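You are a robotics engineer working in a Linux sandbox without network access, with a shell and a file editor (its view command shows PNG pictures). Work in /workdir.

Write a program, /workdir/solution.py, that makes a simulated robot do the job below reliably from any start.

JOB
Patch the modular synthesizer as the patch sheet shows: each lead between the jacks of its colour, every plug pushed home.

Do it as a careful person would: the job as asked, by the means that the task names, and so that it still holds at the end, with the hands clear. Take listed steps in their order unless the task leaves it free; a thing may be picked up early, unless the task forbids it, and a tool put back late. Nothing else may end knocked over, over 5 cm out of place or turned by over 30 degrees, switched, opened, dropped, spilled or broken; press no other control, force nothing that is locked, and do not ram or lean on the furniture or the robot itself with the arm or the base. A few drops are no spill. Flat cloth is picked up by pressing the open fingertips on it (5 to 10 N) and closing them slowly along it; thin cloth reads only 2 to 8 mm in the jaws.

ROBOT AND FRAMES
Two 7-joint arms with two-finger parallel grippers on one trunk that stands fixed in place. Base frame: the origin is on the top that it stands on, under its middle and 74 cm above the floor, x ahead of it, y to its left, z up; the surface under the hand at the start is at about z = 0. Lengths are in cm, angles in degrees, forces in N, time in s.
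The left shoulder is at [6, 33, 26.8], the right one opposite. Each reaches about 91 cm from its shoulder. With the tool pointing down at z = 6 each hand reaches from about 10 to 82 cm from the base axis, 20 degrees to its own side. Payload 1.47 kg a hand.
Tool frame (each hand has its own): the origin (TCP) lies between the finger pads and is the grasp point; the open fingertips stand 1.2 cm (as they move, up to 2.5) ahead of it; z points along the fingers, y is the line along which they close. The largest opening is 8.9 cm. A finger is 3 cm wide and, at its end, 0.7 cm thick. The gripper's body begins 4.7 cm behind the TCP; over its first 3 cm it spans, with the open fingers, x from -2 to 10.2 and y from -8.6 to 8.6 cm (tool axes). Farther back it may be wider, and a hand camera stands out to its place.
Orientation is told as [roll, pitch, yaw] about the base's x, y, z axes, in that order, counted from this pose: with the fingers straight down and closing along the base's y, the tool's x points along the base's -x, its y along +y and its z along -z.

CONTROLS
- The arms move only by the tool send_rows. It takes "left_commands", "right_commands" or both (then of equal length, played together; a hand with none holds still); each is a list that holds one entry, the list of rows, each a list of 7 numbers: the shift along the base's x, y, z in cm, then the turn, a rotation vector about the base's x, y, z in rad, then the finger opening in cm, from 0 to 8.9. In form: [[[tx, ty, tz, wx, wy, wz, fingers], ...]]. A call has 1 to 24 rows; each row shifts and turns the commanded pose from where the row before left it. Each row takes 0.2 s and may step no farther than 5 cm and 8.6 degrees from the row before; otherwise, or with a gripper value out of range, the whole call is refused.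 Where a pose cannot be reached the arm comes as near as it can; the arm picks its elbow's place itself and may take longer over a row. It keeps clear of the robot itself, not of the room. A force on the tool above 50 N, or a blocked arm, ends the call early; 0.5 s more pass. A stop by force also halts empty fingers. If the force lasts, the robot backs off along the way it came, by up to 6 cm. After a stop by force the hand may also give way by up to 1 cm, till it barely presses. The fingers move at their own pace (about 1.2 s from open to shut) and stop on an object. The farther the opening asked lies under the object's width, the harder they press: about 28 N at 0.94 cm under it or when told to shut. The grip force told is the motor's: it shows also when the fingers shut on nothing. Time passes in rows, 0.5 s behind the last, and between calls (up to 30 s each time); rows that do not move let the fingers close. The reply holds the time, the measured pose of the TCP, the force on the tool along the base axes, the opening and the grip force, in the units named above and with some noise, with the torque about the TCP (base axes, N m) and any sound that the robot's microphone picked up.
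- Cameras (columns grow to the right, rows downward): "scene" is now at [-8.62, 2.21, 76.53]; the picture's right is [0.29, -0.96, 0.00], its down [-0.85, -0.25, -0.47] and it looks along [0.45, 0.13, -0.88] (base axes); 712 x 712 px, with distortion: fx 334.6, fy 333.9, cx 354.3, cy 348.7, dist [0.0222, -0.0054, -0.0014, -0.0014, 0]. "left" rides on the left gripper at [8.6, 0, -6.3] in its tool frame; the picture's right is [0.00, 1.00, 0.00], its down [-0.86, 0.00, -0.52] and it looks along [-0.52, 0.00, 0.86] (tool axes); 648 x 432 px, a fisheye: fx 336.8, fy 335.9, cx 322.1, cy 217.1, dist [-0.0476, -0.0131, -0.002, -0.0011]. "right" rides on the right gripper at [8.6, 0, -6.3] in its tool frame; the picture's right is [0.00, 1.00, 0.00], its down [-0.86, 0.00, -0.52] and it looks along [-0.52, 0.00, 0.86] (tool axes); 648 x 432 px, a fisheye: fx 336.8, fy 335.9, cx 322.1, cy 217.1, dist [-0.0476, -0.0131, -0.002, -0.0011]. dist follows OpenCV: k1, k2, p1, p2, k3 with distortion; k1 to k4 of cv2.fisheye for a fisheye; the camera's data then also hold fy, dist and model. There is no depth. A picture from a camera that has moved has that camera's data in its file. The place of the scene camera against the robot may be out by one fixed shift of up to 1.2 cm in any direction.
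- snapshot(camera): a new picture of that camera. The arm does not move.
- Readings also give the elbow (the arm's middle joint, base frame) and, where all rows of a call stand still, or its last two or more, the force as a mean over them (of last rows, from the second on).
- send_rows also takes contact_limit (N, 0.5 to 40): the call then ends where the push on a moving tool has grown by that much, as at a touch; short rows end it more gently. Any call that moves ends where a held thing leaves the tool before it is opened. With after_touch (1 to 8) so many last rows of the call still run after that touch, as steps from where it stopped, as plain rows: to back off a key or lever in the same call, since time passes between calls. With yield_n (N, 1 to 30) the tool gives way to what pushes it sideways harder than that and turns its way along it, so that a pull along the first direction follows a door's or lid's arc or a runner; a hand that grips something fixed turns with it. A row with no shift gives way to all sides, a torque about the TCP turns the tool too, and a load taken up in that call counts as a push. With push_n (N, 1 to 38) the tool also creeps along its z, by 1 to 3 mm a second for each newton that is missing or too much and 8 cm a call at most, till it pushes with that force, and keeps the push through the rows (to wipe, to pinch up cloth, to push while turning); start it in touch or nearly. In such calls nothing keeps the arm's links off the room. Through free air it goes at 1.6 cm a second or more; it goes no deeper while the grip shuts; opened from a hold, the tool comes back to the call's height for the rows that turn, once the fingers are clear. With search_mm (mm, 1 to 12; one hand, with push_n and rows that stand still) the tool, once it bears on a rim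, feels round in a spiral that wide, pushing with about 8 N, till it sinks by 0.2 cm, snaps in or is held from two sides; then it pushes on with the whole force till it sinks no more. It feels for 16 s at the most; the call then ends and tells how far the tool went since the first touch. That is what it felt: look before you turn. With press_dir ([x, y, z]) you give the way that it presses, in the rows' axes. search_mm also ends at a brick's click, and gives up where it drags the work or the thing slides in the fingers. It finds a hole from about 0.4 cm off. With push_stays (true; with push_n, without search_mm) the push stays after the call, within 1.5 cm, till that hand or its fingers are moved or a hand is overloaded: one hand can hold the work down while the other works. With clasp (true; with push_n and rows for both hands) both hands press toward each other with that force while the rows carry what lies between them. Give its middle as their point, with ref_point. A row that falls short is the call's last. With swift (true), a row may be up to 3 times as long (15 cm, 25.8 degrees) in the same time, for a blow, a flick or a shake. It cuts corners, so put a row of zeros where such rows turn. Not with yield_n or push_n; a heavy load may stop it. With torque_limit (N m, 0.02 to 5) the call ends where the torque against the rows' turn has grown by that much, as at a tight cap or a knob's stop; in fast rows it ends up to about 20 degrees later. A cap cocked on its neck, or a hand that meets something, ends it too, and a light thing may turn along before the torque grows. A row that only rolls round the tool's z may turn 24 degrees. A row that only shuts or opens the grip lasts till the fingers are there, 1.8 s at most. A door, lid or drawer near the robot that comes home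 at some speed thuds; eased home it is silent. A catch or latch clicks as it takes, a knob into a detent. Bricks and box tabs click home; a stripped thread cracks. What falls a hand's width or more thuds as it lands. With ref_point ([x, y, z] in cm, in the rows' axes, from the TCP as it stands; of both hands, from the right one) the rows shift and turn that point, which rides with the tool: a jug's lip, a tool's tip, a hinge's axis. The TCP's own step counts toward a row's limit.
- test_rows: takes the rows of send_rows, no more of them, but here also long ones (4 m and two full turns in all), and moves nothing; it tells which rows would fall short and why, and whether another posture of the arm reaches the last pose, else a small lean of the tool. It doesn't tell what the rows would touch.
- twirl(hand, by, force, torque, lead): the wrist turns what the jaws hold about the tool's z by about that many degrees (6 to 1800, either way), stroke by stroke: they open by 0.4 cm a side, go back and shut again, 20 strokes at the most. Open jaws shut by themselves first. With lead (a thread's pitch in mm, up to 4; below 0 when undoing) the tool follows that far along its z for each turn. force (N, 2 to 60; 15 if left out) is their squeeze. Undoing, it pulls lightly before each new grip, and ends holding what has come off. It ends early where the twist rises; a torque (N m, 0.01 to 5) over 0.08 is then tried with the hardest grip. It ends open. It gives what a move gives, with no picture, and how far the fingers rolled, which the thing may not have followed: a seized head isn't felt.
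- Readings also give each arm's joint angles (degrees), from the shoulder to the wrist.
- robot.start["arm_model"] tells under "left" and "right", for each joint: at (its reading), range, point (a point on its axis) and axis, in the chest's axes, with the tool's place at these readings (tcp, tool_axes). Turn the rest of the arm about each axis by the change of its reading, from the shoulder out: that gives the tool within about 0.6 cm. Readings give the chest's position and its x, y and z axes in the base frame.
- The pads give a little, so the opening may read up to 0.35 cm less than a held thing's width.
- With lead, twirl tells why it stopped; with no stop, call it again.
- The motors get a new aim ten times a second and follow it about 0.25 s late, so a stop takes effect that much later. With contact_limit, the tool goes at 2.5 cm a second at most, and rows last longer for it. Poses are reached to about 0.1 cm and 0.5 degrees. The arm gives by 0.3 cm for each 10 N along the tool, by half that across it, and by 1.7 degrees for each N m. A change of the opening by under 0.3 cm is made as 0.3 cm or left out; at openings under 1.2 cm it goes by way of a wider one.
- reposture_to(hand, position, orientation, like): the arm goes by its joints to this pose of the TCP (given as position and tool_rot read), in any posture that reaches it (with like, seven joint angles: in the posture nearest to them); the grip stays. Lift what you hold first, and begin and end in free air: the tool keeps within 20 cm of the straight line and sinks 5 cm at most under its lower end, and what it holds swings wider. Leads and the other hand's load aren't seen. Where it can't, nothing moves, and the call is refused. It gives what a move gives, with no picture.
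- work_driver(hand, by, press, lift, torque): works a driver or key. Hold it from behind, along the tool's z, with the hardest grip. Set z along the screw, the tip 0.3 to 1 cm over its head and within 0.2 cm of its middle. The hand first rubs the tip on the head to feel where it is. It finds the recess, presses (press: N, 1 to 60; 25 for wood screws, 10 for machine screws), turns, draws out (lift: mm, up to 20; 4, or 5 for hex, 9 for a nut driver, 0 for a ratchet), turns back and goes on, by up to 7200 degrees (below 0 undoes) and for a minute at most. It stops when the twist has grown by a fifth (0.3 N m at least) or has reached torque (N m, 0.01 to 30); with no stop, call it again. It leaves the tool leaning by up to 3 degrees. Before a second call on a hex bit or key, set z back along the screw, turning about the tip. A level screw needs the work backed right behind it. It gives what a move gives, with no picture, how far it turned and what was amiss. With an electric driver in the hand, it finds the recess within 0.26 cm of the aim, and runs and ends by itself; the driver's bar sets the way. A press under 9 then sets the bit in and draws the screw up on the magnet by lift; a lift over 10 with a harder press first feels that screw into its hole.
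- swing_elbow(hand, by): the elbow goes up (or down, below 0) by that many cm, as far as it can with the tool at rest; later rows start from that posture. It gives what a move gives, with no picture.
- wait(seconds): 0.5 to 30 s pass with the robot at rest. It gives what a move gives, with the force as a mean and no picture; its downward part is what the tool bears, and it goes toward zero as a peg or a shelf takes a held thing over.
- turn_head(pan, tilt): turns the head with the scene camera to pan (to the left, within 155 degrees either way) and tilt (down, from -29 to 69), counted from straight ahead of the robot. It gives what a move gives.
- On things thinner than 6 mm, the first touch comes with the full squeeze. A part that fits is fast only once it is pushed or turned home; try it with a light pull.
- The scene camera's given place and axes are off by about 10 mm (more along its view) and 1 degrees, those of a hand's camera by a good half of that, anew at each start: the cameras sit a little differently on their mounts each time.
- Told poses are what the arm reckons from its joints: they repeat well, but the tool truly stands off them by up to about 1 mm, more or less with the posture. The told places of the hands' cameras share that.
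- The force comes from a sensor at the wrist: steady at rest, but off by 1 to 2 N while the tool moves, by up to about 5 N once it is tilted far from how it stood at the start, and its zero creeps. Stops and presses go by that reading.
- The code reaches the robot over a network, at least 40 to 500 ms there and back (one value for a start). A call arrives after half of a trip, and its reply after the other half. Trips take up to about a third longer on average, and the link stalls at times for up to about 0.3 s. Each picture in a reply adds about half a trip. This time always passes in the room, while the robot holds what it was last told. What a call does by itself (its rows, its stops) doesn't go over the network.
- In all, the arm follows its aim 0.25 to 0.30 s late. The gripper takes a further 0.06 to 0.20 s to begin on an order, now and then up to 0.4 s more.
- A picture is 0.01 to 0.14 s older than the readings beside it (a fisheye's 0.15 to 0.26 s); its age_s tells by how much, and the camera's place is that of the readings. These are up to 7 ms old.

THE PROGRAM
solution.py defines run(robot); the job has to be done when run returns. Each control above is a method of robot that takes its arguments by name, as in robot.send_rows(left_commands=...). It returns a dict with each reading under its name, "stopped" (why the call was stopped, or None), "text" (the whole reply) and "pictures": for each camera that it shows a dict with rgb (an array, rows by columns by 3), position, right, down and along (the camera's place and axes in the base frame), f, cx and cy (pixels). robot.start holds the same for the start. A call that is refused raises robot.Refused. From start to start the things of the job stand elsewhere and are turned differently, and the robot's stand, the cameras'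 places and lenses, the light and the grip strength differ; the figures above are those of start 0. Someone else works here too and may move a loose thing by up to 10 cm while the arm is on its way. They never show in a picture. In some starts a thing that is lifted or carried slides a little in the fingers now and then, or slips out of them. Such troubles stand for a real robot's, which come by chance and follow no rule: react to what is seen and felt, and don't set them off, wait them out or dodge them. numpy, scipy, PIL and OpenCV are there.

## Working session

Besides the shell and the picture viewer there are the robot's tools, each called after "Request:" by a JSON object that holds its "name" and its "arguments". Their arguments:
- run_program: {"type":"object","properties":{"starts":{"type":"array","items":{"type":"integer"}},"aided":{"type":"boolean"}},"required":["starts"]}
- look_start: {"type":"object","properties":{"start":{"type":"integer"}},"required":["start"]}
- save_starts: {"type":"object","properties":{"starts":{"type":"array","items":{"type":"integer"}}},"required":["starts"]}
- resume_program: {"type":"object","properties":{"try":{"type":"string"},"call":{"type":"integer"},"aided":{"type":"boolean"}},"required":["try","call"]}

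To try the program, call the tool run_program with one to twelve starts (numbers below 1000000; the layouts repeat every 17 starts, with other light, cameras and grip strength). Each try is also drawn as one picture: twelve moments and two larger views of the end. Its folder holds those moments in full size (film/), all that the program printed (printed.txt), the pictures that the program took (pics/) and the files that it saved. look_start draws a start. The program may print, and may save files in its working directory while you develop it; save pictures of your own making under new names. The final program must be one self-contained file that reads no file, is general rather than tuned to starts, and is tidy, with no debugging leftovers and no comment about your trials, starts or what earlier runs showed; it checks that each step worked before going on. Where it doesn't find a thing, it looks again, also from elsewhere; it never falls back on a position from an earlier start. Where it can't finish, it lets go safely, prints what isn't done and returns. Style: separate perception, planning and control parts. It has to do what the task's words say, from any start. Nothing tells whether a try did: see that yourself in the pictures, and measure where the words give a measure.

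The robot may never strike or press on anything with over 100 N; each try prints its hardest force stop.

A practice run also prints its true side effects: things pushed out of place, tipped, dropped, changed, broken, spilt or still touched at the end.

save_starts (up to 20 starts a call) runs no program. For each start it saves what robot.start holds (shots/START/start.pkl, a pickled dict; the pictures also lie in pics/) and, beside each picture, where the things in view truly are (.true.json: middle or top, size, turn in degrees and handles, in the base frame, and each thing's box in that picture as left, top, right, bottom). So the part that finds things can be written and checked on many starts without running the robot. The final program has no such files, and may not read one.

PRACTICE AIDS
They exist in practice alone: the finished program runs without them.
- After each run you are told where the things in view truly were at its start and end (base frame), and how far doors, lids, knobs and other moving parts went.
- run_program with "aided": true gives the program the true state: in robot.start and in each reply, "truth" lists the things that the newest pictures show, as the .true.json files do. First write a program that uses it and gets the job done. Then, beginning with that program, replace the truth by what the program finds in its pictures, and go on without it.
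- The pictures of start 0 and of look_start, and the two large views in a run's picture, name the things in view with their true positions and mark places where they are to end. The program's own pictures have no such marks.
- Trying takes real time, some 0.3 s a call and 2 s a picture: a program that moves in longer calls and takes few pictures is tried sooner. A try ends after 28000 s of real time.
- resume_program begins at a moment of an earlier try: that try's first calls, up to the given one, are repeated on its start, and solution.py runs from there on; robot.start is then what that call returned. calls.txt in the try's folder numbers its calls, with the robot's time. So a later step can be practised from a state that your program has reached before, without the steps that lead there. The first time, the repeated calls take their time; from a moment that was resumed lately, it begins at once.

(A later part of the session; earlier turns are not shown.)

```bash
cd /workdir; cat src/c_plan.py
```

```text
# =============================================================================
# Planning
# =============================================================================

class ArmModel:
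    """An arm's kinematics, and the joint motion that follows a row of poses."""

    # For each ball on the arm, from the wrist to the stand: its link, how far along that it is, and its radius.
    LINK_BALLS = (np.repeat(np.arange(4), (6, 3, 5, 7)), np.concatenate([np.linspace(0, 1, n) for n in (6, 3, 5, 7)]),
                  np.repeat([6.5, 7.0, 7.5, 6.3], (6, 3, 5, 7)))

    def __init__(self, start, hand):
        model = start["arm_model"][hand]
        chest, axes = np.array(start["chest position"]), np.array(start["chest axes"])
        self.zero, self.limits = np.array(model["at"]), np.array(model["range"])
        self.points = np.array(model["point"]) @ axes + chest
        self.axes = np.array([unit(axis) for axis in np.array(model["axis"]) @ axes])
        self.tcp = np.array(model["tcp"]) @ axes + chest
        self.tool = Rotation.from_matrix((np.array(model["tool_axes"]) @ axes).T).as_matrix()

    def forward(self, joints):
        """The tool's place and axes, and a point and the axis of each joint."""
        turns = Rotation.from_rotvec(self.axes * np.radians(joints - self.zero)[:, None]).as_matrix()
        spin, shift = np.eye(3), np.zeros(3)
        points, axes = np.zeros((7, 3)), np.zeros((7, 3))
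        for i in range(7):
            points[i], axes[i] = spin @ self.points[i] + shift, spin @ self.axes[i]
            spin = spin @ turns[i]
            shift = points[i] - spin @ self.points[i]
        return spin @ self.tcp + shift, spin @ self.tool, points, axes

    def reach(self, pose, joints, locked=(), steps=12):
        """The nearest joint angles that give the pose, or None."""
        goal = tool_axes(pose)
        low, high = self.limits[:, 0] + 1.0, self.limits[:, 1] - 1.0
        for _ in range(steps):
            place, tool, points, axes = self.forward(joints)
            off = goal @ tool.T
            twist = 0.5 * np.array([off[2, 1] - off[1, 2], off[0, 2] - off[2, 0], off[1, 0] - off[0, 1]])
            error = np.r_[pose[:3] - place, 20.0 * twist]
            if np.linalg.norm(error) < 0.1:
                return joints
            jacobian = np.r_[np.cross(axes, place - points).T, 20.0 * axes.T]
            jacobian[:, list(locked)] = 0.0
            for _ in range(2):
                step = jacobian.T @ np.linalg.solve(jacobian @ jacobian.T + np.eye(6), error)
                jacobian[:, ((joints <= low) & (step < 0)) | ((joints >= high) & (step > 0))] = 0.0
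            step *= min(1.0, 0.25 / (np.abs(step).max() + 1e-9))
            joints = np.clip(joints + np.degrees(step), low, high)
        return None

    def balls(self, joints, shape):
        """Balls (x, y, z, radius) that cover the hand, the forearm and the rest of the arm."""
        place, tool, points, axes = self.forward(joints)
        shoulder, elbow, wrist = points[1], points[3], points[5]
        bend = wrist + 0.65 * axes[4] * ((elbow - wrist) @ axes[4])
        corners = np.array([wrist, bend, elbow, shoulder, shoulder * [1.0, 1.0, 0.0]])
        link, share, radius = self.LINK_BALLS
        arm = np.column_stack([corners[link] + share[:, None] * (corners[link + 1] - corners[link]), radius])
        return np.column_stack([shape[:, :3] @ tool.T + place, shape[:, 3]]), arm[link < 2], arm[link >= 2]


def hand_balls(opening, held=None):
    """Balls (x, y, z, radius) in the tool frame that cover a hand and its plug, whose tail is the last."""
    half, knuckle = opening / 2, 4.5 + 0.31 * opening
    one_side = [(x, half + 0.35, z, 0.35) for x in (-1.15, 0.0, 1.15) for z in (2.08, 1.2)]
    one_side += [(x, half + 0.65, z, 0.7) for x in (-0.85, 0.85) for z in (0.2, -1.0)]
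    one_side += [(0.0, half + 1.0, -2.3, 1.6), (0.0, (half + 1.0 + knuckle) / 2, -3.4, 1.6),
                 (0.0, knuckle, -4.4, 1.7), (0.0, 3.0, -6.9, 2.5), (0.0, 2.1, -10.0, 3.3),
                 (-4.3, 0.6, -9.8, 1.9), (-4.3, 0.6, -11.0, 1.9)]
    one_side += [(x, 1.25, z, 0.4) for x, z in ((9.75, -5.7), (10.9, -7.75), (7.7, -7.05), (8.85, -9.0))]
    balls = one_side + [(x, -y, z, r) for x, y, z, r in one_side]
    balls += [(0.0, 0.0, -6.9, 2.5), (9.3, 0.0, -7.4, 1.7), (6.8, 0.0, -9.0, 1.6), (4.5, 0.0, -9.8, 1.6),
              (0.0, 0.0, -14.0, 4.3), (0.0, 0.0, -18.0, 4.6), (0.0, -5.3, -17.0, 1.8),
              (0.0, 0.0, -22.0, 5.0), (0.0, 0.0, -26.0, 5.3)]
    if held is not None:
        balls += [(*held.behind(-0.9), 0.5), (*held.behind(0.4), 0.6), (*held.behind(BARREL + TAIL), 0.3)]
    return np.array(balls)


class Room:
    """What the arms have to keep clear of, as boxes."""

    def __init__(self):
        self.boxes = {}
        self.put("table", [40.0, 0.0, -10.0], np.eye(3), [100.0, 200.0, 10.0])
        self.put("mast", [-2.0, 0.0, 35.0], np.eye(3), [6.0, 5.0, 35.0])
        self.put("head", [-5.0, 1.0, 76.0], np.eye(3), [9.0, 9.0, 8.0])

    def put(self, name, middle, axes, half):
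        self.boxes[name] = (np.asarray(middle, float), axes, np.asarray(half, float))

    def put_synth(self, panel, filled):
        axes = turn(panel.yaw)
        self.boxes = {name: box for name, box in self.boxes.items() if name not in JACKS}
        self.put("case", panel.point(2.6, 0.0, -PANEL_HEIGHT / 2), axes, [7.1, 18.0, PANEL_HEIGHT / 2])
        for column in range(6):
            self.put(f"knob {column}", panel.knob(column), axes, [1.1, 1.1, KNOB_HEIGHT + 0.3])
        for jack in filled:
            self.put(jack, panel.jack(jack), axes, [BARREL_R, BARREL_R, BARREL + TAIL + 0.5])

    def put_sheet(self, sheet):
        width, height = SHEET_SIZE
        axes = np.c_[sheet.back, sheet.right, sheet.up]
        self.put("sheet", sheet.point(0.0, height / 2) + 4.0 * sheet.back, axes, [5.0, width / 2 + 1, height / 2 + 1])
        self.put("wall", sheet.foot + 40.0 * heading(0.0), np.eye(3), [20.0, 200.0, 150.0])

    def clearance(self, balls, without=()):
        middles, axes, halves = (np.array(part) for part in
                                 zip(*(box for name, box in self.boxes.items() if name not in without)))
        beyond = np.abs((balls[None, :, :3] - middles[:, None]) @ axes) - halves[:, None]
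        distance = np.linalg.norm(np.maximum(beyond, 0.0), axis=2) + np.minimum(beyond.max(axis=2), 0.0)
        return distance.min(axis=0) - balls[:, 3]


def sampled(starts, ways, speed=4.0):
    """Poses, one a row, that lead each hand through its waypoints in step with the other."""
    poses = {hand: [starts[hand]] for hand in ways}
    legs = len(next(iter(ways.values())))
    for leg in range(legs):
        moves = {hand: ways[hand][leg] - poses[hand][-1] for hand in ways}
        rows = max(max(np.linalg.norm(m[:3]) / speed, np.linalg.norm(m[3:]) / 8.2) for m in moves.values())
        steps = np.ones(max(1, int(np.ceil(rows))))
        if rows > 2.5:
            steps = np.r_[[0.3, 0.7] if leg == 0 else [1.0], steps[2:], [0.7, 0.3] if leg == legs - 1 else [1.0]]
        for hand in ways:
            poses[hand] += list(poses[hand][-1] + np.outer(np.cumsum(steps) / steps.sum(), moves[hand]))
    return poses


def calmed(poses):
    """The poses averaged over the time of one swing of a hanging lead, so that it is left without any."""
    padded = np.pad(poses, ((4, 4), (0, 0)), "edge")
    return list(np.mean([padded[k:len(padded) - 4 + k] for k in range(5)], axis=0))


def gaps(balls, others):
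    return (cdist(balls[:, :3], others[:, :3]) - others[:, 3]).min(axis=1) - balls[:, 3]


class HandState:
    def __init__(self, pose, joints, opening, held):
        self.pose, self.joints, self.opening, self.held = pose, joints, opening, held
        self.shape = hand_balls(max(opening, 2 * BARREL_R), held)


def changed(state, hand, **changes):
    now = {name: getattr(state[hand], name) for name in ("pose", "joints", "opening", "held")}
    return {**state, hand: HandState(**{**now, **changes})}


class Planner:
    """Tries motions out on the arms' models. A state maps each hand to a HandState."""

    SPAN = 23.0  # how far apart the tails of a lead's plugs may be with slack in its cable

    def __init__(self, start):
        self.models = {hand: ArmModel(start, hand) for hand in HANDS}
        self.room = Room()
        self.anchor = None  # the tail of the plug that is home, while the lead's other plug is not

    def clearances(self, state, joints, moving, without=()):
        parts = {hand: self.models[hand].balls(joints[hand], state[hand].shape) for hand in HANDS}
        found = []
        for hand in moving:
            tool, forearm, rest = parts[hand]
            outer = np.r_[tool, forearm]
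            found += [self.room.clearance(outer, without), gaps(tool, rest),
                      gaps(outer, np.vstack(parts[OTHER[hand]])) - 1.0]
        tails = [parts[hand][0][-1, :3] for hand in HANDS if state[hand].held] + [self.anchor]
        if len(tails) > 1 and tails[1] is not None:
            found.append([self.SPAN - np.linalg.norm(tails[0] - tails[1])])
        return np.concatenate(found)

    def fits(self, hand_state, pose, without=()):
        """Whether the hand itself has room at a pose."""
        balls = np.c_[hand_state.shape[:, :3] @ tool_axes(pose).T + pose[:3], hand_state.shape[:, 3]]
        return self.room.clearance(balls, without).min() >= 0.0

    def trial(self, state, ways, margin=0.0, without=()):
        """The state after the ways, or None if they are not free. What is tight at first may stay as tight."""
        poses = sampled({hand: state[hand].pose for hand in ways}, ways, 3.0)
        joints = {hand: state[hand].joints for hand in HANDS}
        needed = np.minimum(self.clearances(state, joints, ways, without) - 0.3, margin)
        for row in range(1, len(next(iter(poses.values())))):
            for hand in ways:
                joints[hand] = self.models[hand].reach(poses[hand][row], joints[hand])
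                if joints[hand] is None:
                    return None
            if np.any(self.clearances(state, joints, ways, without) < needed):
                return None
        for hand in ways:
            state = changed(state, hand, pose=ways[hand][-1], joints=joints[hand])
        return state

    def upright(self, hand, pose, locked=(2,)):
        """Joint angles for a pose with the elbow over the line from shoulder to wrist, or None."""
        model = self.models[hand]
        out = bearing(pose[:3] - 24.0 * tool_axes(pose)[:, 2] - model.points[0])
        guess = [-SIDE[hand] * out, 0.0, 0.0, 100.0, 0.0, 70.0, -SIDE[hand] * wrapped(out - pose[3] - 180.0)]
        return model.reach(pose, np.clip(guess, *model.limits.T), locked, steps=40)

    def promising(self, state, goals):
        """Whether the hands could be at the goals at all."""
        if not all(self.fits(state[hand], goal) for hand, goal in goals.items()):
            return False
        joints = {hand: self.upright(hand, goals[hand], ()) if hand in goals else state[hand].joints for hand in HANDS}
        return all(each is not None for each in joints.values()) and self.clearances(state, joints, goals).min() > -3.0

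    def swing(self, state, hand, pose):
        """The state with the arm upright at a pose, if it can turn its joints straight there."""
        goal = self.upright(hand, pose)
        if goal is None:
            return None
        joints = {each: state[each].joints for each in HANDS}
        for joints[hand] in np.linspace(joints[hand], goal, 20)[1:]:
            if self.clearances(state, joints, [hand]).min() < 3.0:
                return None
        return changed(state, hand, pose=pose, joints=goal)

    def elbow_rise(self, state, hand):
        """How far the elbow has room to go up with the hand at rest."""
        joints = {each: state[each].joints for each in HANDS}
        needed = np.minimum(self.clearances(state, joints, [hand]) - 0.3, 1.5)
        joints[hand] = self.upright(hand, state[hand].pose)
        if joints[hand] is None or np.any(self.clearances(state, joints, [hand]) < needed):
            return 0.0
        now, raised = (self.models[hand].forward(each)[2][3, 2] for each in (state[hand].joints, joints[hand]))
        return raised - now

    def wound(self, state, hand, goal):
        """The goal, with its yaw counted the way round that the wrist can turn."""
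        base, now = self.models[hand].points[0], state[hand]
        swing = wrapped(bearing(goal[:3] - base) - bearing(now.pose[:3] - base))
        options = wrapped(goal[3] - now.pose[3]) + np.array([0.0, -360.0, 360.0])
        wrist = now.joints[6] + SIDE[hand] * (options - swing)
        return np.r_[goal[:3], now.pose[3] + options[np.abs(wrist).argmin()], goal[4]]

    def routes(self, state, goals):
        """Ways to the goals, the simplest first."""
        starts = {hand: state[hand].pose for hand in goals}

        def over(hand, rise):
            height = max(starts[hand][2], goals[hand][2]) + rise
            return [np.r_[pose[:2], height, pose[3:]] for pose in (starts[hand], goals[hand])] + [goals[hand]]

        yield {hand: [goals[hand]] for hand in goals}
        for rise in (0.0, 6.0, 14.0):
            yield {hand: over(hand, rise) for hand in goals}
        for ahead, aside in ((8.0, 0.0), (0.0, 8.0), (0.0, 22.0)):
            yield {hand: [shifted((starts[hand] + goals[hand]) / 2, [ahead, SIDE[hand] * aside, 4.0]), goals[hand]]
                   for hand in goals}
        if len(goals) == 2:
            for rise, first in itertools.product((0.0, 12.0), HANDS):
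                second = OTHER[first]
                yield {first: over(first, rise) + [goals[first]] * 3, second: [starts[second]] * 3 + over(second, rise)}

    def route(self, state, goals, then=lambda after: True):
        """A free way to the goals after which `then` holds, and the state after it; or None."""
        if not self.promising(state, goals):
            return None
        goals = {hand: self.wound(state, hand, goal) for hand, goal in goals.items()}
        for margin in (1.5, 0.2):
            for ways in self.routes(state, goals):
                after = self.trial(state, ways, margin)
                if after:
                    return (ways, after) if then(after) else None
        return None

    def approach(self, state, hand, pose, then=lambda after: True):
        """As route, for an empty hand that may first swing to a pose higher up: (that pose or None, ways)."""
        found = self.route(state, {hand: pose}, then)
        if found:
            return None, found[0]
        high = backed(np.r_[pose[:2], max(pose[2] + 6.0, 24.0), pose[3], pose[4] / 2], 8.0)
        swung = self.swing(state, hand, high)
        found = swung and self.route(swung, {hand: pose}, then)
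        return (high, found[0]) if found else None


# ---- Grips and poses --------------------------------------------------------

STAGE_HEIGHT, PICK_HEIGHT, HANG_HEIGHT, HANG_DROP = 7.0, 5.0, 46.5, 30.8
PICK_OPENING, TAKE_OPENING, RELEASE_OPENING = 2.5, 3.2, 2.2
TAKE_LEANS = np.array([55.0, 40.0, 70.0, 25.0, 85.0])
LEANS = (15.0, 30.0, 0.0, 45.0, -15.0, 60.0, -30.0, 80.0, -50.0, 100.0, 125.0, 150.0)


def slanted(slant):
    cos, sin, _ = heading(slant)
    return np.array([sin, 0.0, cos])


def standoff(grip):
    """How far the barrel's front stands ahead of the fingers."""
    return min((grip.front - corner) @ grip.way for corner in (HEEL, TOE))


def is_usable(grip):
    """Whether a plug that is held so can be plugged in."""
    return (15.0 < grip.slant < 42.0 and -0.2 < standoff(grip) < 1.7
            and (grip.front - HEEL) @ slanted(grip.slant + 90.0) > 0.2)


def upright_grip(slant=32.0):
    """The grip on a plug that hangs or stands, with its cable clear of the gripper's body."""
    way, start = slanted(slant), np.array([-0.2, 0.0, TOE[2]])
    return Plug(start + way * ((TOE - start) @ way + 0.6), way)


def lying_grip(slant):
    """The grip on a lying plug when the lower corner of the fingertips is just off the ground."""
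    corner, up = (HEEL, slanted(slant + 90.0)) if slant > 0 else (TOE, slanted(slant - 90.0))
    return Plug(corner + np.interp(abs(slant), (30.0, 90.0), (2.1, 2.8)) * slanted(slant) + 0.43 * up, slanted(slant))


def lean_along(plug, yaw):
    return np.degrees(np.arctan2(-plug.way @ heading(yaw), -plug.way[2]))


def grasp_pose(plug, grip, yaw):
    """The pose at a yaw in which a plug lies in the fingers as the grip tells."""
    return pose_with(grip.front, plug.squeezed(heading(yaw + 90.0)).front, yaw, lean_along(plug, yaw) - grip.slant)


def pick_pose(plug, grip):
    return grasp_pose(plug, grip, bearing(-plug.way * np.sign(grip.slant)))


def over_jack(grip, place, height, lean):
    """The pose with the held plug upright, its tip so high over a place, and the hand leaning that way."""
    return pose_with(grip.tip, place + height * UP, 180.0 + lean, -grip.slant)


def backed(pose, distance):
    return shifted(pose, -distance * tool_axes(pose)[:, 2])


def viewing(mount, target, yaw, pitch, distance):
    """The pose in which a hand camera sees the target a little above its picture's middle."""
    return pose_with(mount.place + distance * unit(mount.axes[2] - 0.15 * mount.axes[1]), target, yaw, pitch)


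def waiting(hand, panel):
    """Where an empty hand is out of the other's way, and ready to take a hanging plug."""
    return np.array([34.0, panel.middle[1] + (12.0 if hand == "left" else -55.0), 32.0, 180.0 + 45.0 * SIDE[hand], -15.0])


def viewpoints(plug, yaw):
    """Two poses from which a hanging plug shows before it is taken at this yaw."""
    pose, back, aside = grasp_pose(Plug(plug.front, -UP), upright_grip(), yaw), -heading(yaw), heading(yaw + 90.0)
    return [shifted(pose, 7.0 * back + 5.0 * aside + 6.0 * UP), shifted(pose, 5.0 * back - 5.0 * aside + 5.0 * UP)]


def search_offsets(yaw):
    """Places round a jack to try the pin at, reaching farthest where the grip is known least."""
    cells = [(0.2 * (along + 0.5 * (across % 2)), 0.17 * across) for along in range(-3, 4) for across in range(-1, 2)]
    cells.sort(key=lambda cell: np.hypot(cell[0], 2.2 * cell[1]))
    return [along * heading(yaw) + across * heading(yaw + 90.0) for along, across in cells[:13]]


# ---- Plans for the steps of the job -----------------------------------------

def chosen(plans, failures):
    """One of the plans, another one after each failure; None if there is none."""
    plans = list(itertools.islice(plans, failures + 1))
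    return plans[failures % len(plans)] if plans else None


def lead_order(patch):
    """The colours so ordered that no plug stands behind a jack, where the hand is, when that is filled."""
    def blocked(order):
        turn_of = {jack: place for place, colour in enumerate(order) for jack in patch[colour]}
        return sum(turn_of[column, 0] < turn_of.get((column, 1), -1) for column, row in turn_of if row == 0)

    return min(itertools.permutations(sorted(patch)), key=blocked)


def pick_plans(planner, state, plugs, panel):
    """Ways to pick up one of the plugs, those with a usable grip first: (hand, plug, grip, approach)."""
    for slant, plug in itertools.product((30.0, 36.0, 60.0, 90.0, -90.0), plugs):
        grip = lying_grip(slant)
        for hand in sorted(HANDS, key=lambda hand: SIDE[hand] * (panel.middle[1] - plug.front[1])):
            ready, pose = changed(state, hand, opening=PICK_OPENING), pick_pose(plug, grip)
            approach = planner.fits(ready[hand], pose) and planner.approach(
                ready, hand, shifted(pose, PICK_HEIGHT * UP),
                lambda after: planner.trial(after, {hand: [shifted(after[hand].pose, -PICK_HEIGHT * UP)]}))
            if approach:
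                yield hand, plug, grip, approach
                break


def hang_plans(planner, state, holder, panel):
    """Ways to lift a lead clear and hold it up beside the synthesizer: (ways, state after them)."""
    now = state[holder].pose
    for (ahead, aside), yaw in itertools.product(((33.0, 33.0), (38.0, 30.0), (29.0, 36.0)), (160.0, 210.0, 120.0, 185.0)):
        goal = planner.wound(state, holder, np.array([ahead, panel.middle[1] - aside, HANG_HEIGHT, yaw, 0.0]))
        if not planner.promising(state, {holder: goal}):
            continue
        for lifted_at, turned in itertools.product((30.0, 37.0), (0.5, 0.8, 0.2)):
            lifted = np.r_[max(now[0], lifted_at), now[1], HANG_HEIGHT, now[3] + turned * (goal[3] - now[3]), 0.0]
            after = planner.trial(state, {holder: [lifted, goal]}, 1.0)
            if after:
                yield {holder: [lifted, goal]}, after
                break


def free_plug(pose, grip):
    """The plug that should hang from a hand at this pose."""
    return Plug(pose[:3] + 4.0 * np.sign(grip.slant) * heading(pose[3]) - HANG_DROP * UP, -UP)


@contextlib.contextmanager
def hanging_cable(room, plug):
    room.put("cable", plug.behind(BARREL) + 10.0 * UP, np.eye(3), [0.8, 0.8, 14.0])
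    try:
        yield
    finally:
        del room.boxes["cable"]


def reach_for(planner, state, taker, plug, yaw):
    """The opening for taking a hanging plug at a yaw and the way to it, with the hand under its cable; or None."""
    grip = upright_grip(33.0 + max(0.0, lean_along(plug, yaw)))
    opening = TAKE_OPENING + 3.5 * abs(plug.way @ heading(yaw + 90.0))
    step = 4.5 * heading(yaw)
    found = is_usable(grip) and planner.route(
        changed(state, taker, opening=opening), {taker: shifted(grasp_pose(plug, grip, yaw), -step)},
        lambda after: planner.trial(after, {taker: [shifted(after[taker].pose, step)]}, 0.5, ["cable"]))
    return (opening, found[0][taker] + [shifted(found[1][taker].pose, step)]) if found else None


def sighting_plan(planner, state, taker, plug):
    """The yaw at which a hanging plug can be seen and then taken, and the approach to the first look; or None."""
    state = changed(state, taker, opening=TAKE_OPENING)
    with hanging_cable(planner.room, plug):
        for yaw in 180.0 + SIDE[taker] * TAKE_LEANS:
            first, second = viewpoints(plug, yaw)
            approach = planner.approach(state, taker, first, lambda seeing: planner.route(
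                seeing, {taker: second}, lambda after: reach_for(planner, after, taker, plug, yaw)))
            if approach:
                return yaw, approach
    return None


def take_plan(planner, state, taker, plug, yaw):
    """As reach_for, at the nearest yaw that suits how the plug hangs."""
    with hanging_cable(planner.room, plug):
        yaws = sorted(180.0 + SIDE[taker] * TAKE_LEANS, key=lambda other: abs(other - yaw))
        return next(filter(None, (reach_for(planner, state, taker, plug, other) for other in yaws)), None)


def insertion_plans(planner, state, hand, place):
    """Ways that bring the held plug over a jack, and the lead's other plug along if that is held too."""
    grip, partner = state[hand].held, OTHER[hand]
    depth = STAGE_HEIGHT + PIN - max(0.0, 0.5 - standoff(grip))

    def goes_home(after):
        home = shifted(after[hand].pose, -depth * UP)
        return planner.trial(changed(after, hand, held=None, opening=RELEASE_OPENING), {hand: [home, backed(home, 5.0)]})

    for lean in LEANS:
        goals = [{hand: over_jack(grip, place, STAGE_HEIGHT, SIDE[hand] * lean)}]
        if not planner.fits(changed(state, hand, held=None, opening=RELEASE_OPENING)[hand],
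                            shifted(goals[0][hand], -depth * UP)):
            continue
        if state[partner].held:
            goals = [{**goals[0], partner: over_jack(state[partner].held, place + 17.0 * heading(SIDE[partner] * way),
                                                     10.0, SIDE[partner] * outward)}
                     for way, outward in ((90.0, 30.0), (90.0, 50.0), (110.0, 65.0), (70.0, 15.0))]
        found = next(filter(None, (planner.route(state, each, goes_home) for each in goals)), None)
        if found:
            yield found[0]


def unplug_plan(planner, state, hand, jack, place):
    """The pose in which to grip a plug that is home, and the approach to it; or None."""
    state = changed(state, hand, opening=RELEASE_OPENING)
    for lean in LEANS:
        pose = grasp_pose(Plug(place, -UP), upright_grip(), 180.0 + SIDE[hand] * lean)
        approach = planner.fits(state[hand], pose, [jack]) and planner.approach(
            state, hand, backed(pose, 7.0),
            lambda after: planner.trial(after, {hand: [backed(after[hand].pose, -7.0)]}, without=[jack]))
        if approach:
            return pose, approach
    return None
```

```bash
cd /workdir; cat src/d_ctrl.py; cat dev/hook.py
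```

```text
# =============================================================================
# Control
# =============================================================================

class Arms:
    """Moves the two arms, keeps their readings and takes pictures."""

    def __init__(self, robot, planner):
        self.robot, self.planner = robot, planner
        self.readings = robot.start
        self.opening = {hand: min(8.9, robot.start[hand + "_gripper_width"]) for hand in HANDS}
        self.held = {hand: None for hand in HANDS}
        self.yaw = {hand: 0.0 for hand in HANDS}
        self.mounts = {hand: Mount.told(robot.start["pictures"][hand], *self.frame(hand)) for hand in HANDS}
        self.gains = {camera: np.ones(3) for camera in (*HANDS, "scene")}
        self.sounds = []

    def reading(self, hand, name):
        return np.array(self.readings[f"{hand}_{name}"], float)

    def frame(self, hand):
        angles = Rotation.from_euler("xyz", self.reading(hand, "tool_rot"), degrees=True)
        return self.reading(hand, "position"), angles.as_matrix() * [-1.0, 1.0, -1.0]

    def pose(self, hand):
        _, pitch, yaw = self.reading(hand, "tool_rot")
        return np.r_[self.reading(hand, "position"), self.yaw[hand] + wrapped(yaw - self.yaw[hand]), pitch]

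    def state(self):
        return {hand: HandState(self.pose(hand), self.reading(hand, "joint angles"), self.opening[hand], self.held[hand])
                for hand in HANDS}

    def plug(self, hand):
        """The held plug in the base frame."""
        return self.held[hand].in_base(*self.frame(hand))

    def heard(self, sound, since):
        return any(sound in line for line in self.sounds[since:])

    def note(self, reply):
        """Keeps a call's readings and tells why it was stopped, if it was."""
        self.readings = reply
        self.sounds += [line for line in reply["text"].splitlines() if line.startswith("heard")]
        for hand in HANDS:
            if self.held[hand] and self.reading(hand, "gripper_width") < 0.2:
                self.held[hand] = None
                raise Mishap(f"the plug slipped out of the {hand} hand")
        return reply["stopped"]

    def wait(self, seconds):
        self.note(self.robot.wait(seconds=seconds))

    def row(self, hand, shift=(0.0, 0.0, 0.0), spin=(0.0, 0.0, 0.0)):
        return [*shift, *spin, self.opening[hand]]

    def send(self, rows, **options):
        commands = {hand + "_commands": [np.asarray(some, float).tolist()] for hand, some in rows.items()}
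        try:
            return self.note(self.robot.send_rows(**commands, **options))
        except self.robot.Refused as refusal:
            raise Mishap(f"a move was refused: {refusal}") from None

    def nudge(self, hand, shift):
        rows = int(np.linalg.norm(shift) / 1.5) + 1
        stopped = self.send({hand: [self.row(hand, shift / rows)] * rows + [self.row(hand)]})
        if stopped:
            raise Mishap(stopped)

    def touch(self, hand, shift, step, force):
        """Moves slowly till the hand meets something; tells if it did."""
        rows = int(np.ceil(np.linalg.norm(shift) / step))
        return self.send({hand: [self.row(hand, shift / rows)] * rows}, contact_limit=force) is not None

    def fingers(self, hand, opening):
        self.opening[hand], self.held[hand] = opening, None
        self.send({hand: [self.row(hand)]})
        return self.reading(hand, "gripper_width")

    def follow(self, ways, speed=4.0, still=1, calm=False):
        """Leads the hands through waypoints and lets them come to rest."""
        starts = {hand: self.pose(hand) for hand in ways}
        poses = {hand: calmed(some) if calm else some for hand, some in sampled(starts, ways, speed).items()}
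        rows = {}
        for hand, some in poses.items():
            axes = [self.frame(hand)[1]] + [tool_axes(pose) for pose in some[1:]]
            spins = [Rotation.from_matrix(b @ a.T).as_rotvec() for a, b in zip(axes, axes[1:])]
            spins[0] *= min(1.0, 0.149 / (np.linalg.norm(spins[0]) + 1e-9))
            rows[hand] = [self.row(hand, (b - a)[:3], spin) for a, b, spin in zip(some, some[1:], spins)]
            rows[hand] += [self.row(hand)] * still
        for first in range(0, len(next(iter(rows.values()))), 24):
            stopped = self.send({hand: some[first:first + 24] for hand, some in rows.items()})
            self.yaw.update({hand: some[:first + 25][-1][3] for hand, some in poses.items()})
            if stopped:
                raise Mishap(stopped)
        for hand, some in poses.items():
            off = self.pose(hand) - some[-1]
            if np.linalg.norm(off[:3]) > 1.5 or np.abs(off[3:]).max() > 5.0:
                raise Mishap(f"the {hand} hand did not get where it should")

    def lead(self, hand, poses, speed=4.0, still=1):
        """Leads one hand through poses that are known to be free and near in yaw."""
        yaw = self.pose(hand)[3]
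        self.follow({hand: [np.r_[pose[:3], yaw + wrapped(pose[3] - yaw), pose[4]] for pose in poses]}, speed, still)

    def go(self, **goals):
        """Takes the hands to poses by a free way; tells if there was one."""
        found = self.planner.route(self.state(), goals)
        if found:
            self.follow(found[0])
        return found is not None

    def swing(self, hand, pose):
        """Takes an empty hand to a pose by its joints, so that the arm ends upright; tells if it could."""
        after = self.planner.swing(self.state(), hand, pose)
        if after is None:
            return False
        try:
            stopped = self.note(self.robot.reposture_to(
                hand=hand, position=pose[:3].tolist(), orientation=[0.0, float(pose[4]), float(wrapped(pose[3]))],
                like=after[hand].joints.tolist()))
        except self.robot.Refused:
            return False
        self.yaw[hand] = pose[3]
        if stopped:
            raise Mishap(stopped)
        return True

    def raise_elbows(self, hands):
        for hand in hands:
            rise = self.planner.elbow_rise(self.state(), hand)
            if rise > 2.0:
                try:
                    self.note(self.robot.swing_elbow(hand=hand, by=float(rise)))
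                except self.robot.Refused:
                    pass

    def bring(self, hand, pose):
        """Takes an empty hand to a pose in free air, upright if it can; tells if it got there."""
        return self.swing(hand, pose) or self.go(**{hand: pose})

    def approach(self, hand, opening, plan):
        high, ways = plan
        if high is not None and not self.swing(hand, high):
            raise Mishap(f"the {hand} arm could not change its posture")
        self.opening[hand] = opening
        self.follow(ways)

    def look(self, camera):
        picture = self.robot.snapshot(camera=camera)["pictures"][camera]
        if camera == "scene":
            return View(picture, self.gains[camera])
        return View(picture, self.gains[camera], self.mounts[camera], self.frame(camera))




# ---- development only: log every call and the program's own estimates
import pickle as _pk, time as _tm, traceback as _tb, functools as _ft
np.set_printoptions(precision=2, suppress=True, linewidth=200)
class _Logged:
    def __init__(s, robot):
        s._r = robot; s.Refused = robot.Refused; s.start = robot.start; s.log = []; s.truth = robot.start.get('truth')
        s._add('start', {}, robot.start); s.t = robot.start.get('t', 0); s.n = 0; s.notes = []
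    def _add(s, name, kw, rep):
        d = dict(rep)
        if 'pictures' in d: d['pictures'] = {c: {k: v for k, v in p.items() if k != 'rgb'} for c, p in d['pictures'].items()}
        s.log.append((name, kw, d))
    def __getattr__(s, name):
        f = getattr(s._r, name)
        def call(**kw):
            s.n += 1
            try: rep = f(**kw)
            except s.Refused as e:
                s.log.append((name, kw, {'refused': str(e)})); raise
            s._add(name, kw, rep); s.t = rep.get('t', s.t)
            if rep.get('truth') is not None: s.truth = rep['truth']
            return rep
        return call
def _plain(x):
    if isinstance(x, Plug): return ('Plug', x.front, x.way)
    if isinstance(x, Panel): return ('Panel', x.middle, x.yaw)
    if isinstance(x, Sheet): return ('Sheet', x.foot, x.yaw)
    if isinstance(x, Mount): return ('Mount', x.place, x.axes)
    if isinstance(x, (list, tuple)): return type(x)(_plain(y) for y in x)
    if isinstance(x, dict): return {k: _plain(v) for k, v in x.items()}
    if x is None or isinstance(x, (str, int, float, np.ndarray, np.generic)): return x
    return type(x).__name__
_A = []
def _traced(name, f):
    @_ft.wraps(f)
    def g(*a, **k):
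        if a and isinstance(a[0], (Scout, Skills)) and not _A: _A.append(a[0].arms)
        note = dict(name=name, args=_plain(a), n0=_R.n, t0=_R.t); _R.notes.append(note)
        try: out = f(*a, **k); note['out'] = _plain(out); return out
        except Exception as e: note['error'] = repr(e); raise
        finally:
            note.update(n1=_R.n, t1=_R.t)
            if _A: note.update(held=_plain(_A[0].held), mounts=_plain(_A[0].mounts), gains=dict(_A[0].gains))
    return g
for _c in (Scout, Skills):
    for _n, _f in list(vars(_c).items()):
        if callable(_f) and not _n.startswith('_') and not isinstance(_f, staticmethod): setattr(_c, _n, _traced(_n, _f))
for _n in ('find_lying', 'find_hanging', 'triangulate', 'barrel_ends', 'modules_agree', 'stands_in', 'fit_panel', 'find_sheet', 'find_panel'):
    if _n in globals(): globals()[_n] = _traced(_n, globals()[_n])
_run = run
def run(robot):
    global _R
    _R = _Logged(robot)
    try: _run(_R)
    finally:
        _pk.dump(_R.log, open('log.pkl', 'wb')); _pk.dump(_R.notes, open('notes.pkl', 'wb')); print('cpu', round(_tm.process_time(), 1), 't', _R.t)
```

```bash
cd /workdir; cat src/e_job.py
```

```text
class Scout:
    """Takes the cameras to where the things show, and keeps what is known of them."""

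    REST = {"left": (22.0, 72.0, 40.0, -45.0, 0.0), "right": (30.0, -28.0, 40.0, -90.0, 0.0)}
    OVERVIEWS = [("right", (30.0, -2.0, 38.0, 0.0, 15.0)), ("right", (32.0, 14.0, 40.0, 0.0, 15.0)),
                 ("left", (32.0, 40.0, 40.0, -90.0, 0.0)), ("right", (34.0, 5.0, 42.0, -90.0, 0.0))]
    # Yaw, pitch and distance of the views of the jacks that a camera is calibrated by.
    CALIBRATION = {"right": [(0.0, 28.0, 23.0), (-90.0, 5.0, 20.0), (-180.0, -28.0, 19.0), (-215.0, 0.0, 20.0)],
                   "left": [(-40.0, 30.0, 23.0), (-100.0, -15.0, 20.0), (-180.0, -28.0, 19.0), (-150.0, -5.0, 22.0)]}
    # Where to look for a lead: the hand, the place behind and left of the panel's middle, and the yaw.
    SEARCHES = [("right", -1.0, -30.0, 0.0), ("left", -1.0, 30.0, 0.0), ("right", 2.0, -8.0, 0.0),
                ("left", 2.0, 10.0, -60.0), ("right", 12.0, -28.0, 0.0), ("right", -8.0, -14.0, -160.0),
                ("right", 3.0, -50.0, -60.0), ("left", 12.0, 25.0, -40.0), ("right", 15.0, -5.0, -90.0)]

    def __init__(self, arms):
        self.arms, self.room = arms, arms.planner.room
        self.panel, self.seated = None, {}
        self.last_seen, self.searched = {}, []

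    def rest(self, hand):
        pose = np.array(self.REST[hand])
        if self.arms.held[hand] is None and np.linalg.norm(self.arms.pose(hand)[:3] - pose[:3]) > 3.0:
            self.arms.bring(hand, pose)

    def view_from(self, hand, pose):
        """What an empty hand's camera shows from a pose, or None if it cannot get there."""
        if self.arms.held[hand]:
            return None
        if not self.arms.bring(hand, np.array(pose)):
            self.rest(OTHER[hand])
            if not self.arms.bring(hand, np.array(pose)):
                return None
        self.arms.wait(0.5)
        return self.arms.look(hand)

    def place_synth(self, panel):
        self.panel = panel
        self.room.put_synth(panel, self.seated)

    def fitted_to(self, views, panel, mount=None, least=3):
        fitted = fit_panel(views, panel, mount, [jack for jack in JACKS if jack not in self.seated], least)
        return fitted if fitted and modules_agree(views[0], fitted[0]) else None

    def find_synth(self):
        for hand, pose in self.OVERVIEWS:
            self.rest(OTHER[hand])
            view = self.view_from(hand, pose)
            rough = view and find_panel(view)
            if rough:
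                return self.place_synth(rough)
        raise Mishap("the synthesizer was not found")

    def confirm_panel(self, view):
        """Corrects the panel's pose from a close view; tells if it still stands about where it stood."""
        fitted = self.fitted_to([view], self.panel) or self.fitted_to([view], self.panel, least=1)
        if fitted:
            self.place_synth(fitted[0])
            return True
        found = find_panel(view, 0.35)
        if found is None or np.linalg.norm(found.middle - self.panel.middle) < 1.0:
            return modules_agree(view, self.panel)
        self.place_synth((self.fitted_to([view], found) or [found])[0])
        return False

    def sheet_views(self):
        for left, yaw in ((-14.0, 0.0), (-24.0, 10.0), (-6.0, -15.0)):
            yield self.view_from("right", np.r_[28.0, self.panel.middle[1] + left, 36.0, yaw, -30.0])
        self.rest("right")
        yield self.arms.look("scene")

    def read_sheet(self):
        for view in filter(None, self.sheet_views()):
            sheet = find_sheet(view, self.panel)
            patch = sheet and read_patch(view, sheet)
            if patch:
                self.room.put_sheet(sheet)
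                return patch
        raise Mishap("the patch sheet could not be read")

    def calibration_views(self, hand):
        arms, target = self.arms, self.panel.point(0.5, 8.0 * SIDE[hand])
        for angles in self.CALIBRATION[hand]:
            with contextlib.suppress(Mishap):
                if not arms.go(**{hand: viewing(arms.mounts[hand], target, *angles)}):
                    continue
            yield arms.look(hand)

    def calibrate(self, hand):
        """Learns the place and the colour cast of a hand's camera from the jacks, seen from several sides."""
        arms = self.arms
        views = list(self.calibration_views(hand))
        first = self.fitted_to(views[:1], self.panel) if views else None
        rough = Panel(np.r_[first[0].middle[:2], PANEL_HEIGHT], first[0].yaw) if first else self.panel
        fitted = len(views) >= 3 and self.fitted_to(views, rough, arms.mounts[hand])
        if not fitted:
            raise Mishap(f"the {hand} camera could not be calibrated")
        self.place_synth(fitted[0])
        arms.mounts[hand], arms.gains[hand] = fitted[1], arms.gains[hand] * neutral_gain(views, fitted[0])

    def survey(self):
        """Finds the synthesizer, gets the cameras ready and gives the patch that the sheet shows."""
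        self.room.put("near", [45.0, 20.0, 0.0], np.eye(3), [27.0, 90.0, 14.0])
        self.room.put("far", [75.0, 20.0, 0.0], np.eye(3), [32.0, 90.0, 28.0])
        self.find_synth()
        patch = self.read_sheet()
        del self.room.boxes["near"], self.room.boxes["far"]
        self.calibrate("right")
        self.arms.bring("right", self.search_pose(self.SEARCHES[0]))
        self.calibrate("left")
        return patch

    def search_pose(self, search):
        hand, back, left, yaw = search
        return viewing(self.arms.mounts[hand], self.panel.point(back, left, -4.0), yaw, 35.0, 29.0)

    def find_lead(self, colour):
        """The lying plugs of a lead from a fresh look, the one farther from the edge of its group first."""
        def distance(search):
            if colour not in self.last_seen:
                return self.searched.count(search)
            return np.linalg.norm((self.panel.point(*search[1:3]) - self.last_seen[colour]) * [0.3, 1.0, 0.0])

        for search in sorted(self.SEARCHES, key=distance):
            view = self.view_from(search[0], self.search_pose(search))
            if view is None:
                continue
            self.searched.append(search)
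            seen = {each: find_lying(view, each, self.panel.point(*search[1:3]), 22.0, self.panel)
                    for each in COLOURS if each not in self.seated.values()}
            self.last_seen.update({each: plugs[0].front for each, plugs in seen.items() if plugs})
            if seen[colour]:
                middle = self.panel.point(0.0, 31.0 * np.sign(self.last_seen[colour][1] - self.panel.middle[1]))
                return sorted(seen[colour], key=lambda plug: abs(plug.front[1] - middle[1]))
        raise Mishap(f"the {colour} lead was not found")

    def check_plugs(self):
        """Looks the panel over, and counts those jacks as empty in which the plug does not show any more."""
        doubtful = set(self.seated)
        for hand, left, yaw, pitch in (("right", -3.0, -180.0, -15.0), ("right", -3.0, 0.0, 0.0),
                                       ("left", 5.0, -110.0, 10.0), ("right", -6.0, -70.0, 10.0)):
            if not doubtful:
                break
            self.rest(OTHER[hand])
            view = self.view_from(hand, viewing(self.arms.mounts[hand], self.panel.point(0.0, left), yaw, pitch, 30.0))
            if view:
                doubtful = {jack for jack in doubtful if stands_in(view, self.seated[jack], self.panel.jack(jack)) < 0.6}
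        for jack in doubtful:
            del self.seated[jack]


class Skills:
    """The steps of patching a lead. Each checks its outcome and raises Mishap if that is not as it should be."""

    def __init__(self, arms, scout):
        self.arms, self.scout, self.planner = arms, scout, arms.planner
        self.tries = dict.fromkeys(HANDS, 0)  # how often each hand has gone to a jack with the grip that it has

    def has_good_grip(self, hand):
        return is_usable(self.arms.held[hand]) and self.tries[hand] < 3

    def check_grip(self, hand, colour, view):
        """Corrects the grip by how the plug shows between the fingers; tells if it shows."""
        grip = self.arms.held[hand]
        ends = barrel_ends(view, colour, grip.in_base(*view.tool_frame))
        if ends is not None:
            self.arms.held[hand] = Plug(grip.behind(ends[0]), grip.way)
        return ends is not None

    def close_on(self, hand, colour, plug):
        width = self.arms.fingers(hand, 0.0)
        if not 0.25 < width < 1.6:
            self.arms.fingers(hand, TAKE_OPENING)
            raise Mishap(f"the {hand} hand missed the {colour} plug")
        self.arms.held[hand] = plug.in_tool(*self.arms.frame(hand)) if width > 0.9 else lying_grip(90.0)
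        self.tries[hand] = 0

    # ---- Picking a lead up

    def pick(self, colour, failures):
        arms, panel = self.arms, self.scout.panel
        plugs = self.scout.find_lead(colour)
        plan = chosen(pick_plans(self.planner, arms.state(), plugs, panel), failures // 2)
        if plan is None:
            raise Mishap(f"the {colour} lead lies out of reach")
        hand, aimed, grip, approach = plan
        arms.approach(hand, PICK_OPENING, approach)
        seen = find_lying(arms.look(hand), colour, aimed.front, 6.0, panel)
        plug = min(seen, key=lambda other: np.linalg.norm(other.front - aimed.front), default=None)
        if plug is None or np.linalg.norm(plug.front - aimed.front) > 1.8 or plug.way @ aimed.way < 0.96:
            raise Mishap(f"the {colour} plug is not where it was")
        arms.lead(hand, [shifted(pick_pose(plug, grip), 1.0 * UP)], 1.5, 0)
        if not arms.touch(hand, -2.2 * UP, 0.2, 3.0):
            raise Mishap(f"nothing was felt under the {colour} plug")
        place, axes = arms.frame(hand)
        ground = min((place + axes @ corner)[2] for corner in (HEEL, TOE))
        arms.nudge(hand, 0.12 * UP)
        self.close_on(hand, colour, Plug(np.r_[plug.front[:2], min(ground + BARREL_R, plug.front[2] + 0.1)], plug.way))
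        if not self.check_grip(hand, colour, arms.look(hand)):
            arms.fingers(hand, PICK_OPENING)
            raise Mishap(f"the {colour} plug does not show between the fingers")
        arms.lead(hand, [shifted(arms.pose(hand), 6.0 * UP)], 2.0, 0)

    def unplug(self, hand, colour, jack):
        arms, scout = self.arms, self.scout
        plan = unplug_plan(self.planner, arms.state(), hand, jack, scout.panel.jack(jack))
        if plan is None:
            raise Mishap(f"the {hand} hand cannot get at the {colour} plug")
        arms.approach(hand, RELEASE_OPENING, plan[1])
        if not scout.confirm_panel(arms.look(hand)):
            raise Mishap("the jacks do not show where they were")
        plug = Plug(scout.panel.jack(jack), -UP)
        arms.lead(hand, [grasp_pose(plug, upright_grip(), plan[0][3])], 1.5)
        del scout.seated[jack]
        scout.place_synth(scout.panel)
        self.close_on(hand, colour, plug)
        arms.lead(hand, [shifted(arms.pose(hand), 6.0 * UP)], 0.6)

    # ---- Taking its other end

    def hang(self, holder, failures):
        """Holds the lead up so that the other hand can get at its free plug."""
        arms, taker, panel = self.arms, OTHER[holder], self.scout.panel
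        arms.raise_elbows([taker])
        for make_room in (lambda: None, lambda: arms.bring(taker, waiting(taker, panel)), lambda: self.scout.rest(taker)):
            make_room()
            ways = chosen((ways for ways, after in hang_plans(self.planner, arms.state(), holder, panel) if
                           sighting_plan(self.planner, after, taker, free_plug(after[holder].pose, arms.held[holder]))),
                          failures)
            for pose in ways[holder] if ways else ():
                arms.follow({holder: [pose]}, still=0, calm=True)
            if ways:
                return
        raise Mishap("no place was found to hold the lead up")

    def sight(self, taker, colour, plug, yaw):
        """The hanging plug, seen from two sides by turns till it shows at the same place twice."""
        arms, sightings, last = self.arms, [], None
        for count in range(7):
            if count and not arms.go(**{taker: viewpoints(plug, yaw)[count % 2]}):
                break
            view = arms.look(taker)
            seen = find_hanging(view, colour, plug.behind(BARREL / 2), 10.0)
            if seen is None and not sightings:
                if count:
                    break
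                continue
            sightings = sightings[-1:] + [(view, seen)] if seen else []
            now = len(sightings) == 2 and triangulate(sightings, colour)
            if now and last and np.linalg.norm(now.front - last.front) < 0.15:
                return now
            plug, last = now or last or seen or plug, now
        raise Mishap(f"the free {colour} plug does not show hanging still")

    def take_other_end(self, holder, colour, failures):
        arms, taker = self.arms, OTHER[holder]
        self.hang(holder, failures)
        plug = free_plug(arms.pose(holder), arms.held[holder])
        plan = sighting_plan(self.planner, arms.state(), taker, plug)
        if plan:
            arms.approach(taker, TAKE_OPENING, plan[1])
            plug = self.sight(taker, colour, plug, plan[0])
            plan = take_plan(self.planner, arms.state(), taker, plug, plan[0])
        if plan is None:
            raise Mishap(f"the {taker} hand cannot get at the free {colour} plug")
        arms.opening[taker], poses = plan
        arms.follow({taker: poses}, 2.0)
        self.close_on(taker, colour, plug)

    def let_go(self, hand):
        """Lets one of a lead's two held plugs go, so that it hangs from the other hand."""
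        arms, keeper = self.arms, OTHER[hand]
        spot = np.array([34.0, self.scout.panel.middle[1] - 33.0, 0.0])
        for height, drop in ((36.0, 0.0), (40.0, 14.0)):
            arms.go(**{keeper: np.r_[spot + height * UP, 180.0 + 20.0 * SIDE[keeper], 0.0],
                       hand: np.r_[spot + [0.0, 16.0 * SIDE[hand], height - drop], 180.0 + 40.0 * SIDE[hand], -20.0]})
        arms.fingers(hand, 4.5)
        arms.go(**{hand: shifted(arms.pose(hand), [0.0, 10.0 * SIDE[hand], 6.0])})

    def lay_down(self, hand):
        """Lowers a held lead onto the table beside the synthesizer, or as far as it can, and lets it go."""
        arms = self.arms
        pose = np.r_[self.scout.panel.point(2.0, -30.0)[:2], 36.0, 180.0 + 20.0 * SIDE[hand], 0.0]
        if arms.go(**{hand: pose}):
            arms.go(**{hand: shifted(pose, [4.0, -6.0, -29.0])})
        arms.touch(hand, -4.5 * UP, 0.4, 3.0)
        arms.fingers(hand, 4.5)
        arms.go(**{hand: shifted(arms.pose(hand), 15.0 * UP)})

    # ---- Plugging in

    def peck(self, hand, place):
        """Sets the pin down at a place, and gives the height at which it meets something."""
        arms = self.arms
        arms.nudge(hand, place + 0.45 * UP - arms.plug(hand).tip)
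        if not arms.touch(hand, -1.5 * UP, 0.16, 6.0):
            raise Mishap("the pin met nothing at the panel")
        return arms.plug(hand).tip[2]

    def feel_grip(self, hand, place):
        """Touches the flat panel with the pin, and gives the height at which that reads.

        A plug that is off along the camera's line of sight looks the same, but touches sooner or later."""
        arms = self.arms
        arms.nudge(hand, place + 1.0 * UP - arms.plug(hand).tip)
        early, grip = self.peck(hand, place) - place[2], arms.held[hand]
        if abs(early) > 0.1:
            sight = unit(grip.front - arms.mounts[hand].place)
            arms.held[hand] = Plug(grip.front + np.clip(early / (sight @ grip.way), -1.5, 1.5) * sight, grip.way)
        return arms.plug(hand).tip[2]

    def press(self, hand, forces):
        """Presses the plug down with these forces in turn, giving way to the side, or till it snaps in."""
        arms, force, since = self.arms, np.zeros(3), len(self.arms.sounds)
        zero = arms.reading(hand, "ft_force")
        for wanted in forces:
            arms.nudge(hand, np.r_[0.02 * force[:2], -np.clip(0.04 * (wanted - force[2]), 0.0, 0.45)])
            force = arms.reading(hand, "ft_force") - zero
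            if arms.heard("snap", since):
                break
        arms.nudge(hand, 0.04 * force[2] * UP)

    def enter(self, hand, place):
        """Tries the pin at the jack and round it till it sinks in."""
        arms, yaw = self.arms, self.arms.pose(hand)[3]
        level = self.feel_grip(hand, place + 0.7 * heading(yaw + 90.0))
        for offset in search_offsets(yaw):
            arms.nudge(hand, 0.5 * UP)
            if 0.06 < level - self.peck(hand, place + offset) < 0.3:
                self.press(hand, (7.0, 8.0, 8.0))
            if level - arms.plug(hand).tip[2] > 0.3:
                return
        raise Mishap("the pin did not find its jack")

    def push_home(self, hand, colour, place, since):
        """Pushes the plug till it is heard to snap in, with a new grip if it does not."""
        arms = self.arms
        for attempt in range(3):
            if attempt:
                arms.fingers(hand, RELEASE_OPENING)
                plug = Plug(place + 0.5 * UP, -UP)
                arms.lead(hand, [grasp_pose(plug, upright_grip(), arms.pose(hand)[3])], 1.0)
                self.close_on(hand, colour, plug)
            if not arms.heard("snap", since):
                self.press(hand, (13.0, 14.0, 17.0, 20.0, 22.0, 24.0, 26.0, 27.0, 27.0))
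            if arms.heard("snap", since):
                return
        raise Mishap(f"the {colour} plug did not snap in")

    def withdraw(self, hand, jack):
        arms = self.arms
        arms.fingers(hand, RELEASE_OPENING)
        pose = backed(arms.pose(hand), 5.0)
        poses = [pose, shifted(pose, [2.0, 5.0 * SIDE[hand], 14.0])]
        if arms.held[OTHER[hand]]:
            poses.append(self.planner.wound(arms.state(), hand, waiting(hand, self.scout.panel)))
        while len(poses) > 1 and not self.planner.trial(arms.state(), {hand: poses}, without=[jack]):
            poses.pop()
        arms.follow({hand: poses}, still=0)

    def insert(self, hand, colour, jack):
        arms, scout, since = self.arms, self.scout, len(self.arms.sounds)
        arms.raise_elbows(each for each in HANDS if arms.held[each])
        ways = chosen(insertion_plans(self.planner, arms.state(), hand, scout.panel.jack(jack)), self.tries[hand])
        self.tries[hand] += 1
        if ways is None:
            raise Mishap(f"the {hand} hand cannot get the {colour} plug to its jack")
        arms.follow(ways)
        view = arms.look(hand)
        if not (self.check_grip(hand, colour, view) and is_usable(arms.held[hand])):
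            raise Mishap(f"the {colour} plug does not sit well in the {hand} hand")
        if not scout.confirm_panel(view):
            raise Mishap("the jacks do not show where they were")
        self.enter(hand, scout.panel.jack(jack))
        self.push_home(hand, colour, scout.panel.jack(jack), since)
        scout.seated[jack] = colour
        scout.place_synth(scout.panel)
        self.withdraw(hand, jack)


class Job:
    """Patches lead after lead, choosing each next step by what the hands hold and what is home."""

    STEPS, ROUNDS = 12, 1

    def __init__(self, robot):
        self.planner = Planner(robot.start)
        self.arms = Arms(robot, self.planner)
        self.scout = Scout(self.arms)
        self.skills = Skills(self.arms, self.scout)
        self.patch = {}

    def succeeds(self, step, *arguments):
        """Does a step; if that fails, tells why and lifts the hands clear of the work."""
        try:
            step(*arguments)
            return True
        except Mishap as mishap:
            print(f"Mishap: {mishap}")
        for hand in HANDS:
            with contextlib.suppress(Mishap):
                if self.arms.pose(hand)[2] < 14.0:
                    self.arms.lead(hand, [shifted(self.arms.pose(hand), 7.0 * UP)], 1.5)
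        return False

    def survey(self):
        self.patch = self.scout.survey()

    def holding(self):
        return [hand for hand in HANDS if self.arms.held[hand]]

    def empty_jacks(self, colour):
        """From the right to the left, the nearer row first."""
        return sorted((jack for jack in self.patch[colour] if jack not in self.scout.seated), reverse=True)

    def unpatched(self):
        return [colour for colour in lead_order(self.patch) if self.empty_jacks(colour)]

    def step(self, colour, failures):
        holding, empty = self.holding(), self.empty_jacks(colour)
        good = [hand for hand in holding if self.skills.has_good_grip(hand)]
        home = [jack for jack in self.patch[colour] if jack not in empty]
        self.planner.anchor = self.scout.panel.jack(home[0]) + (BARREL + TAIL) * UP if home else None
        if len(good) == len(empty):
            self.skills.insert(good[-1], colour, empty[0])
        elif len(holding) == 2:
            self.skills.let_go(next(hand for hand in holding if hand not in good))
        elif home:
            self.skills.unplug(OTHER[holding[0]] if holding else HANDS[1 - failures % 2], colour, home[0])
        elif holding:
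            self.scout.last_seen[colour] = self.arms.pose(holding[0])[:3]
            self.skills.take_other_end(holding[0], colour, failures)
        else:
            self.skills.pick(colour, failures)

    def empty_hands(self):
        if len(self.holding()) == 2:
            self.succeeds(self.skills.let_go, "left")
        for hand in self.holding():
            if not self.succeeds(self.skills.lay_down, hand):
                self.succeeds(self.arms.fingers, hand, 4.5)

    def patch_lead(self, colour):
        failures = 0
        for _ in range(self.STEPS):
            if self.empty_jacks(colour):
                failures = 0 if self.succeeds(self.step, colour, failures) else failures + 1
        self.empty_hands()
        self.planner.anchor = None

    def do(self):
        if any(self.succeeds(self.survey) for _ in range(3)):
            for _ in range(self.ROUNDS):
                for colour in self.unpatched():
                    self.patch_lead(colour)
                self.succeeds(self.scout.check_plugs)
                if not self.unpatched():
                    break
        for hand in HANDS:
            self.succeeds(self.scout.rest, hand)
        if not self.patch:
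            print("Not done: no lead is patched.")
        for colour in self.unpatched():
            print(f"Not done: the {colour} lead is not patched.")


def run(robot):
    Job(robot).do()
```

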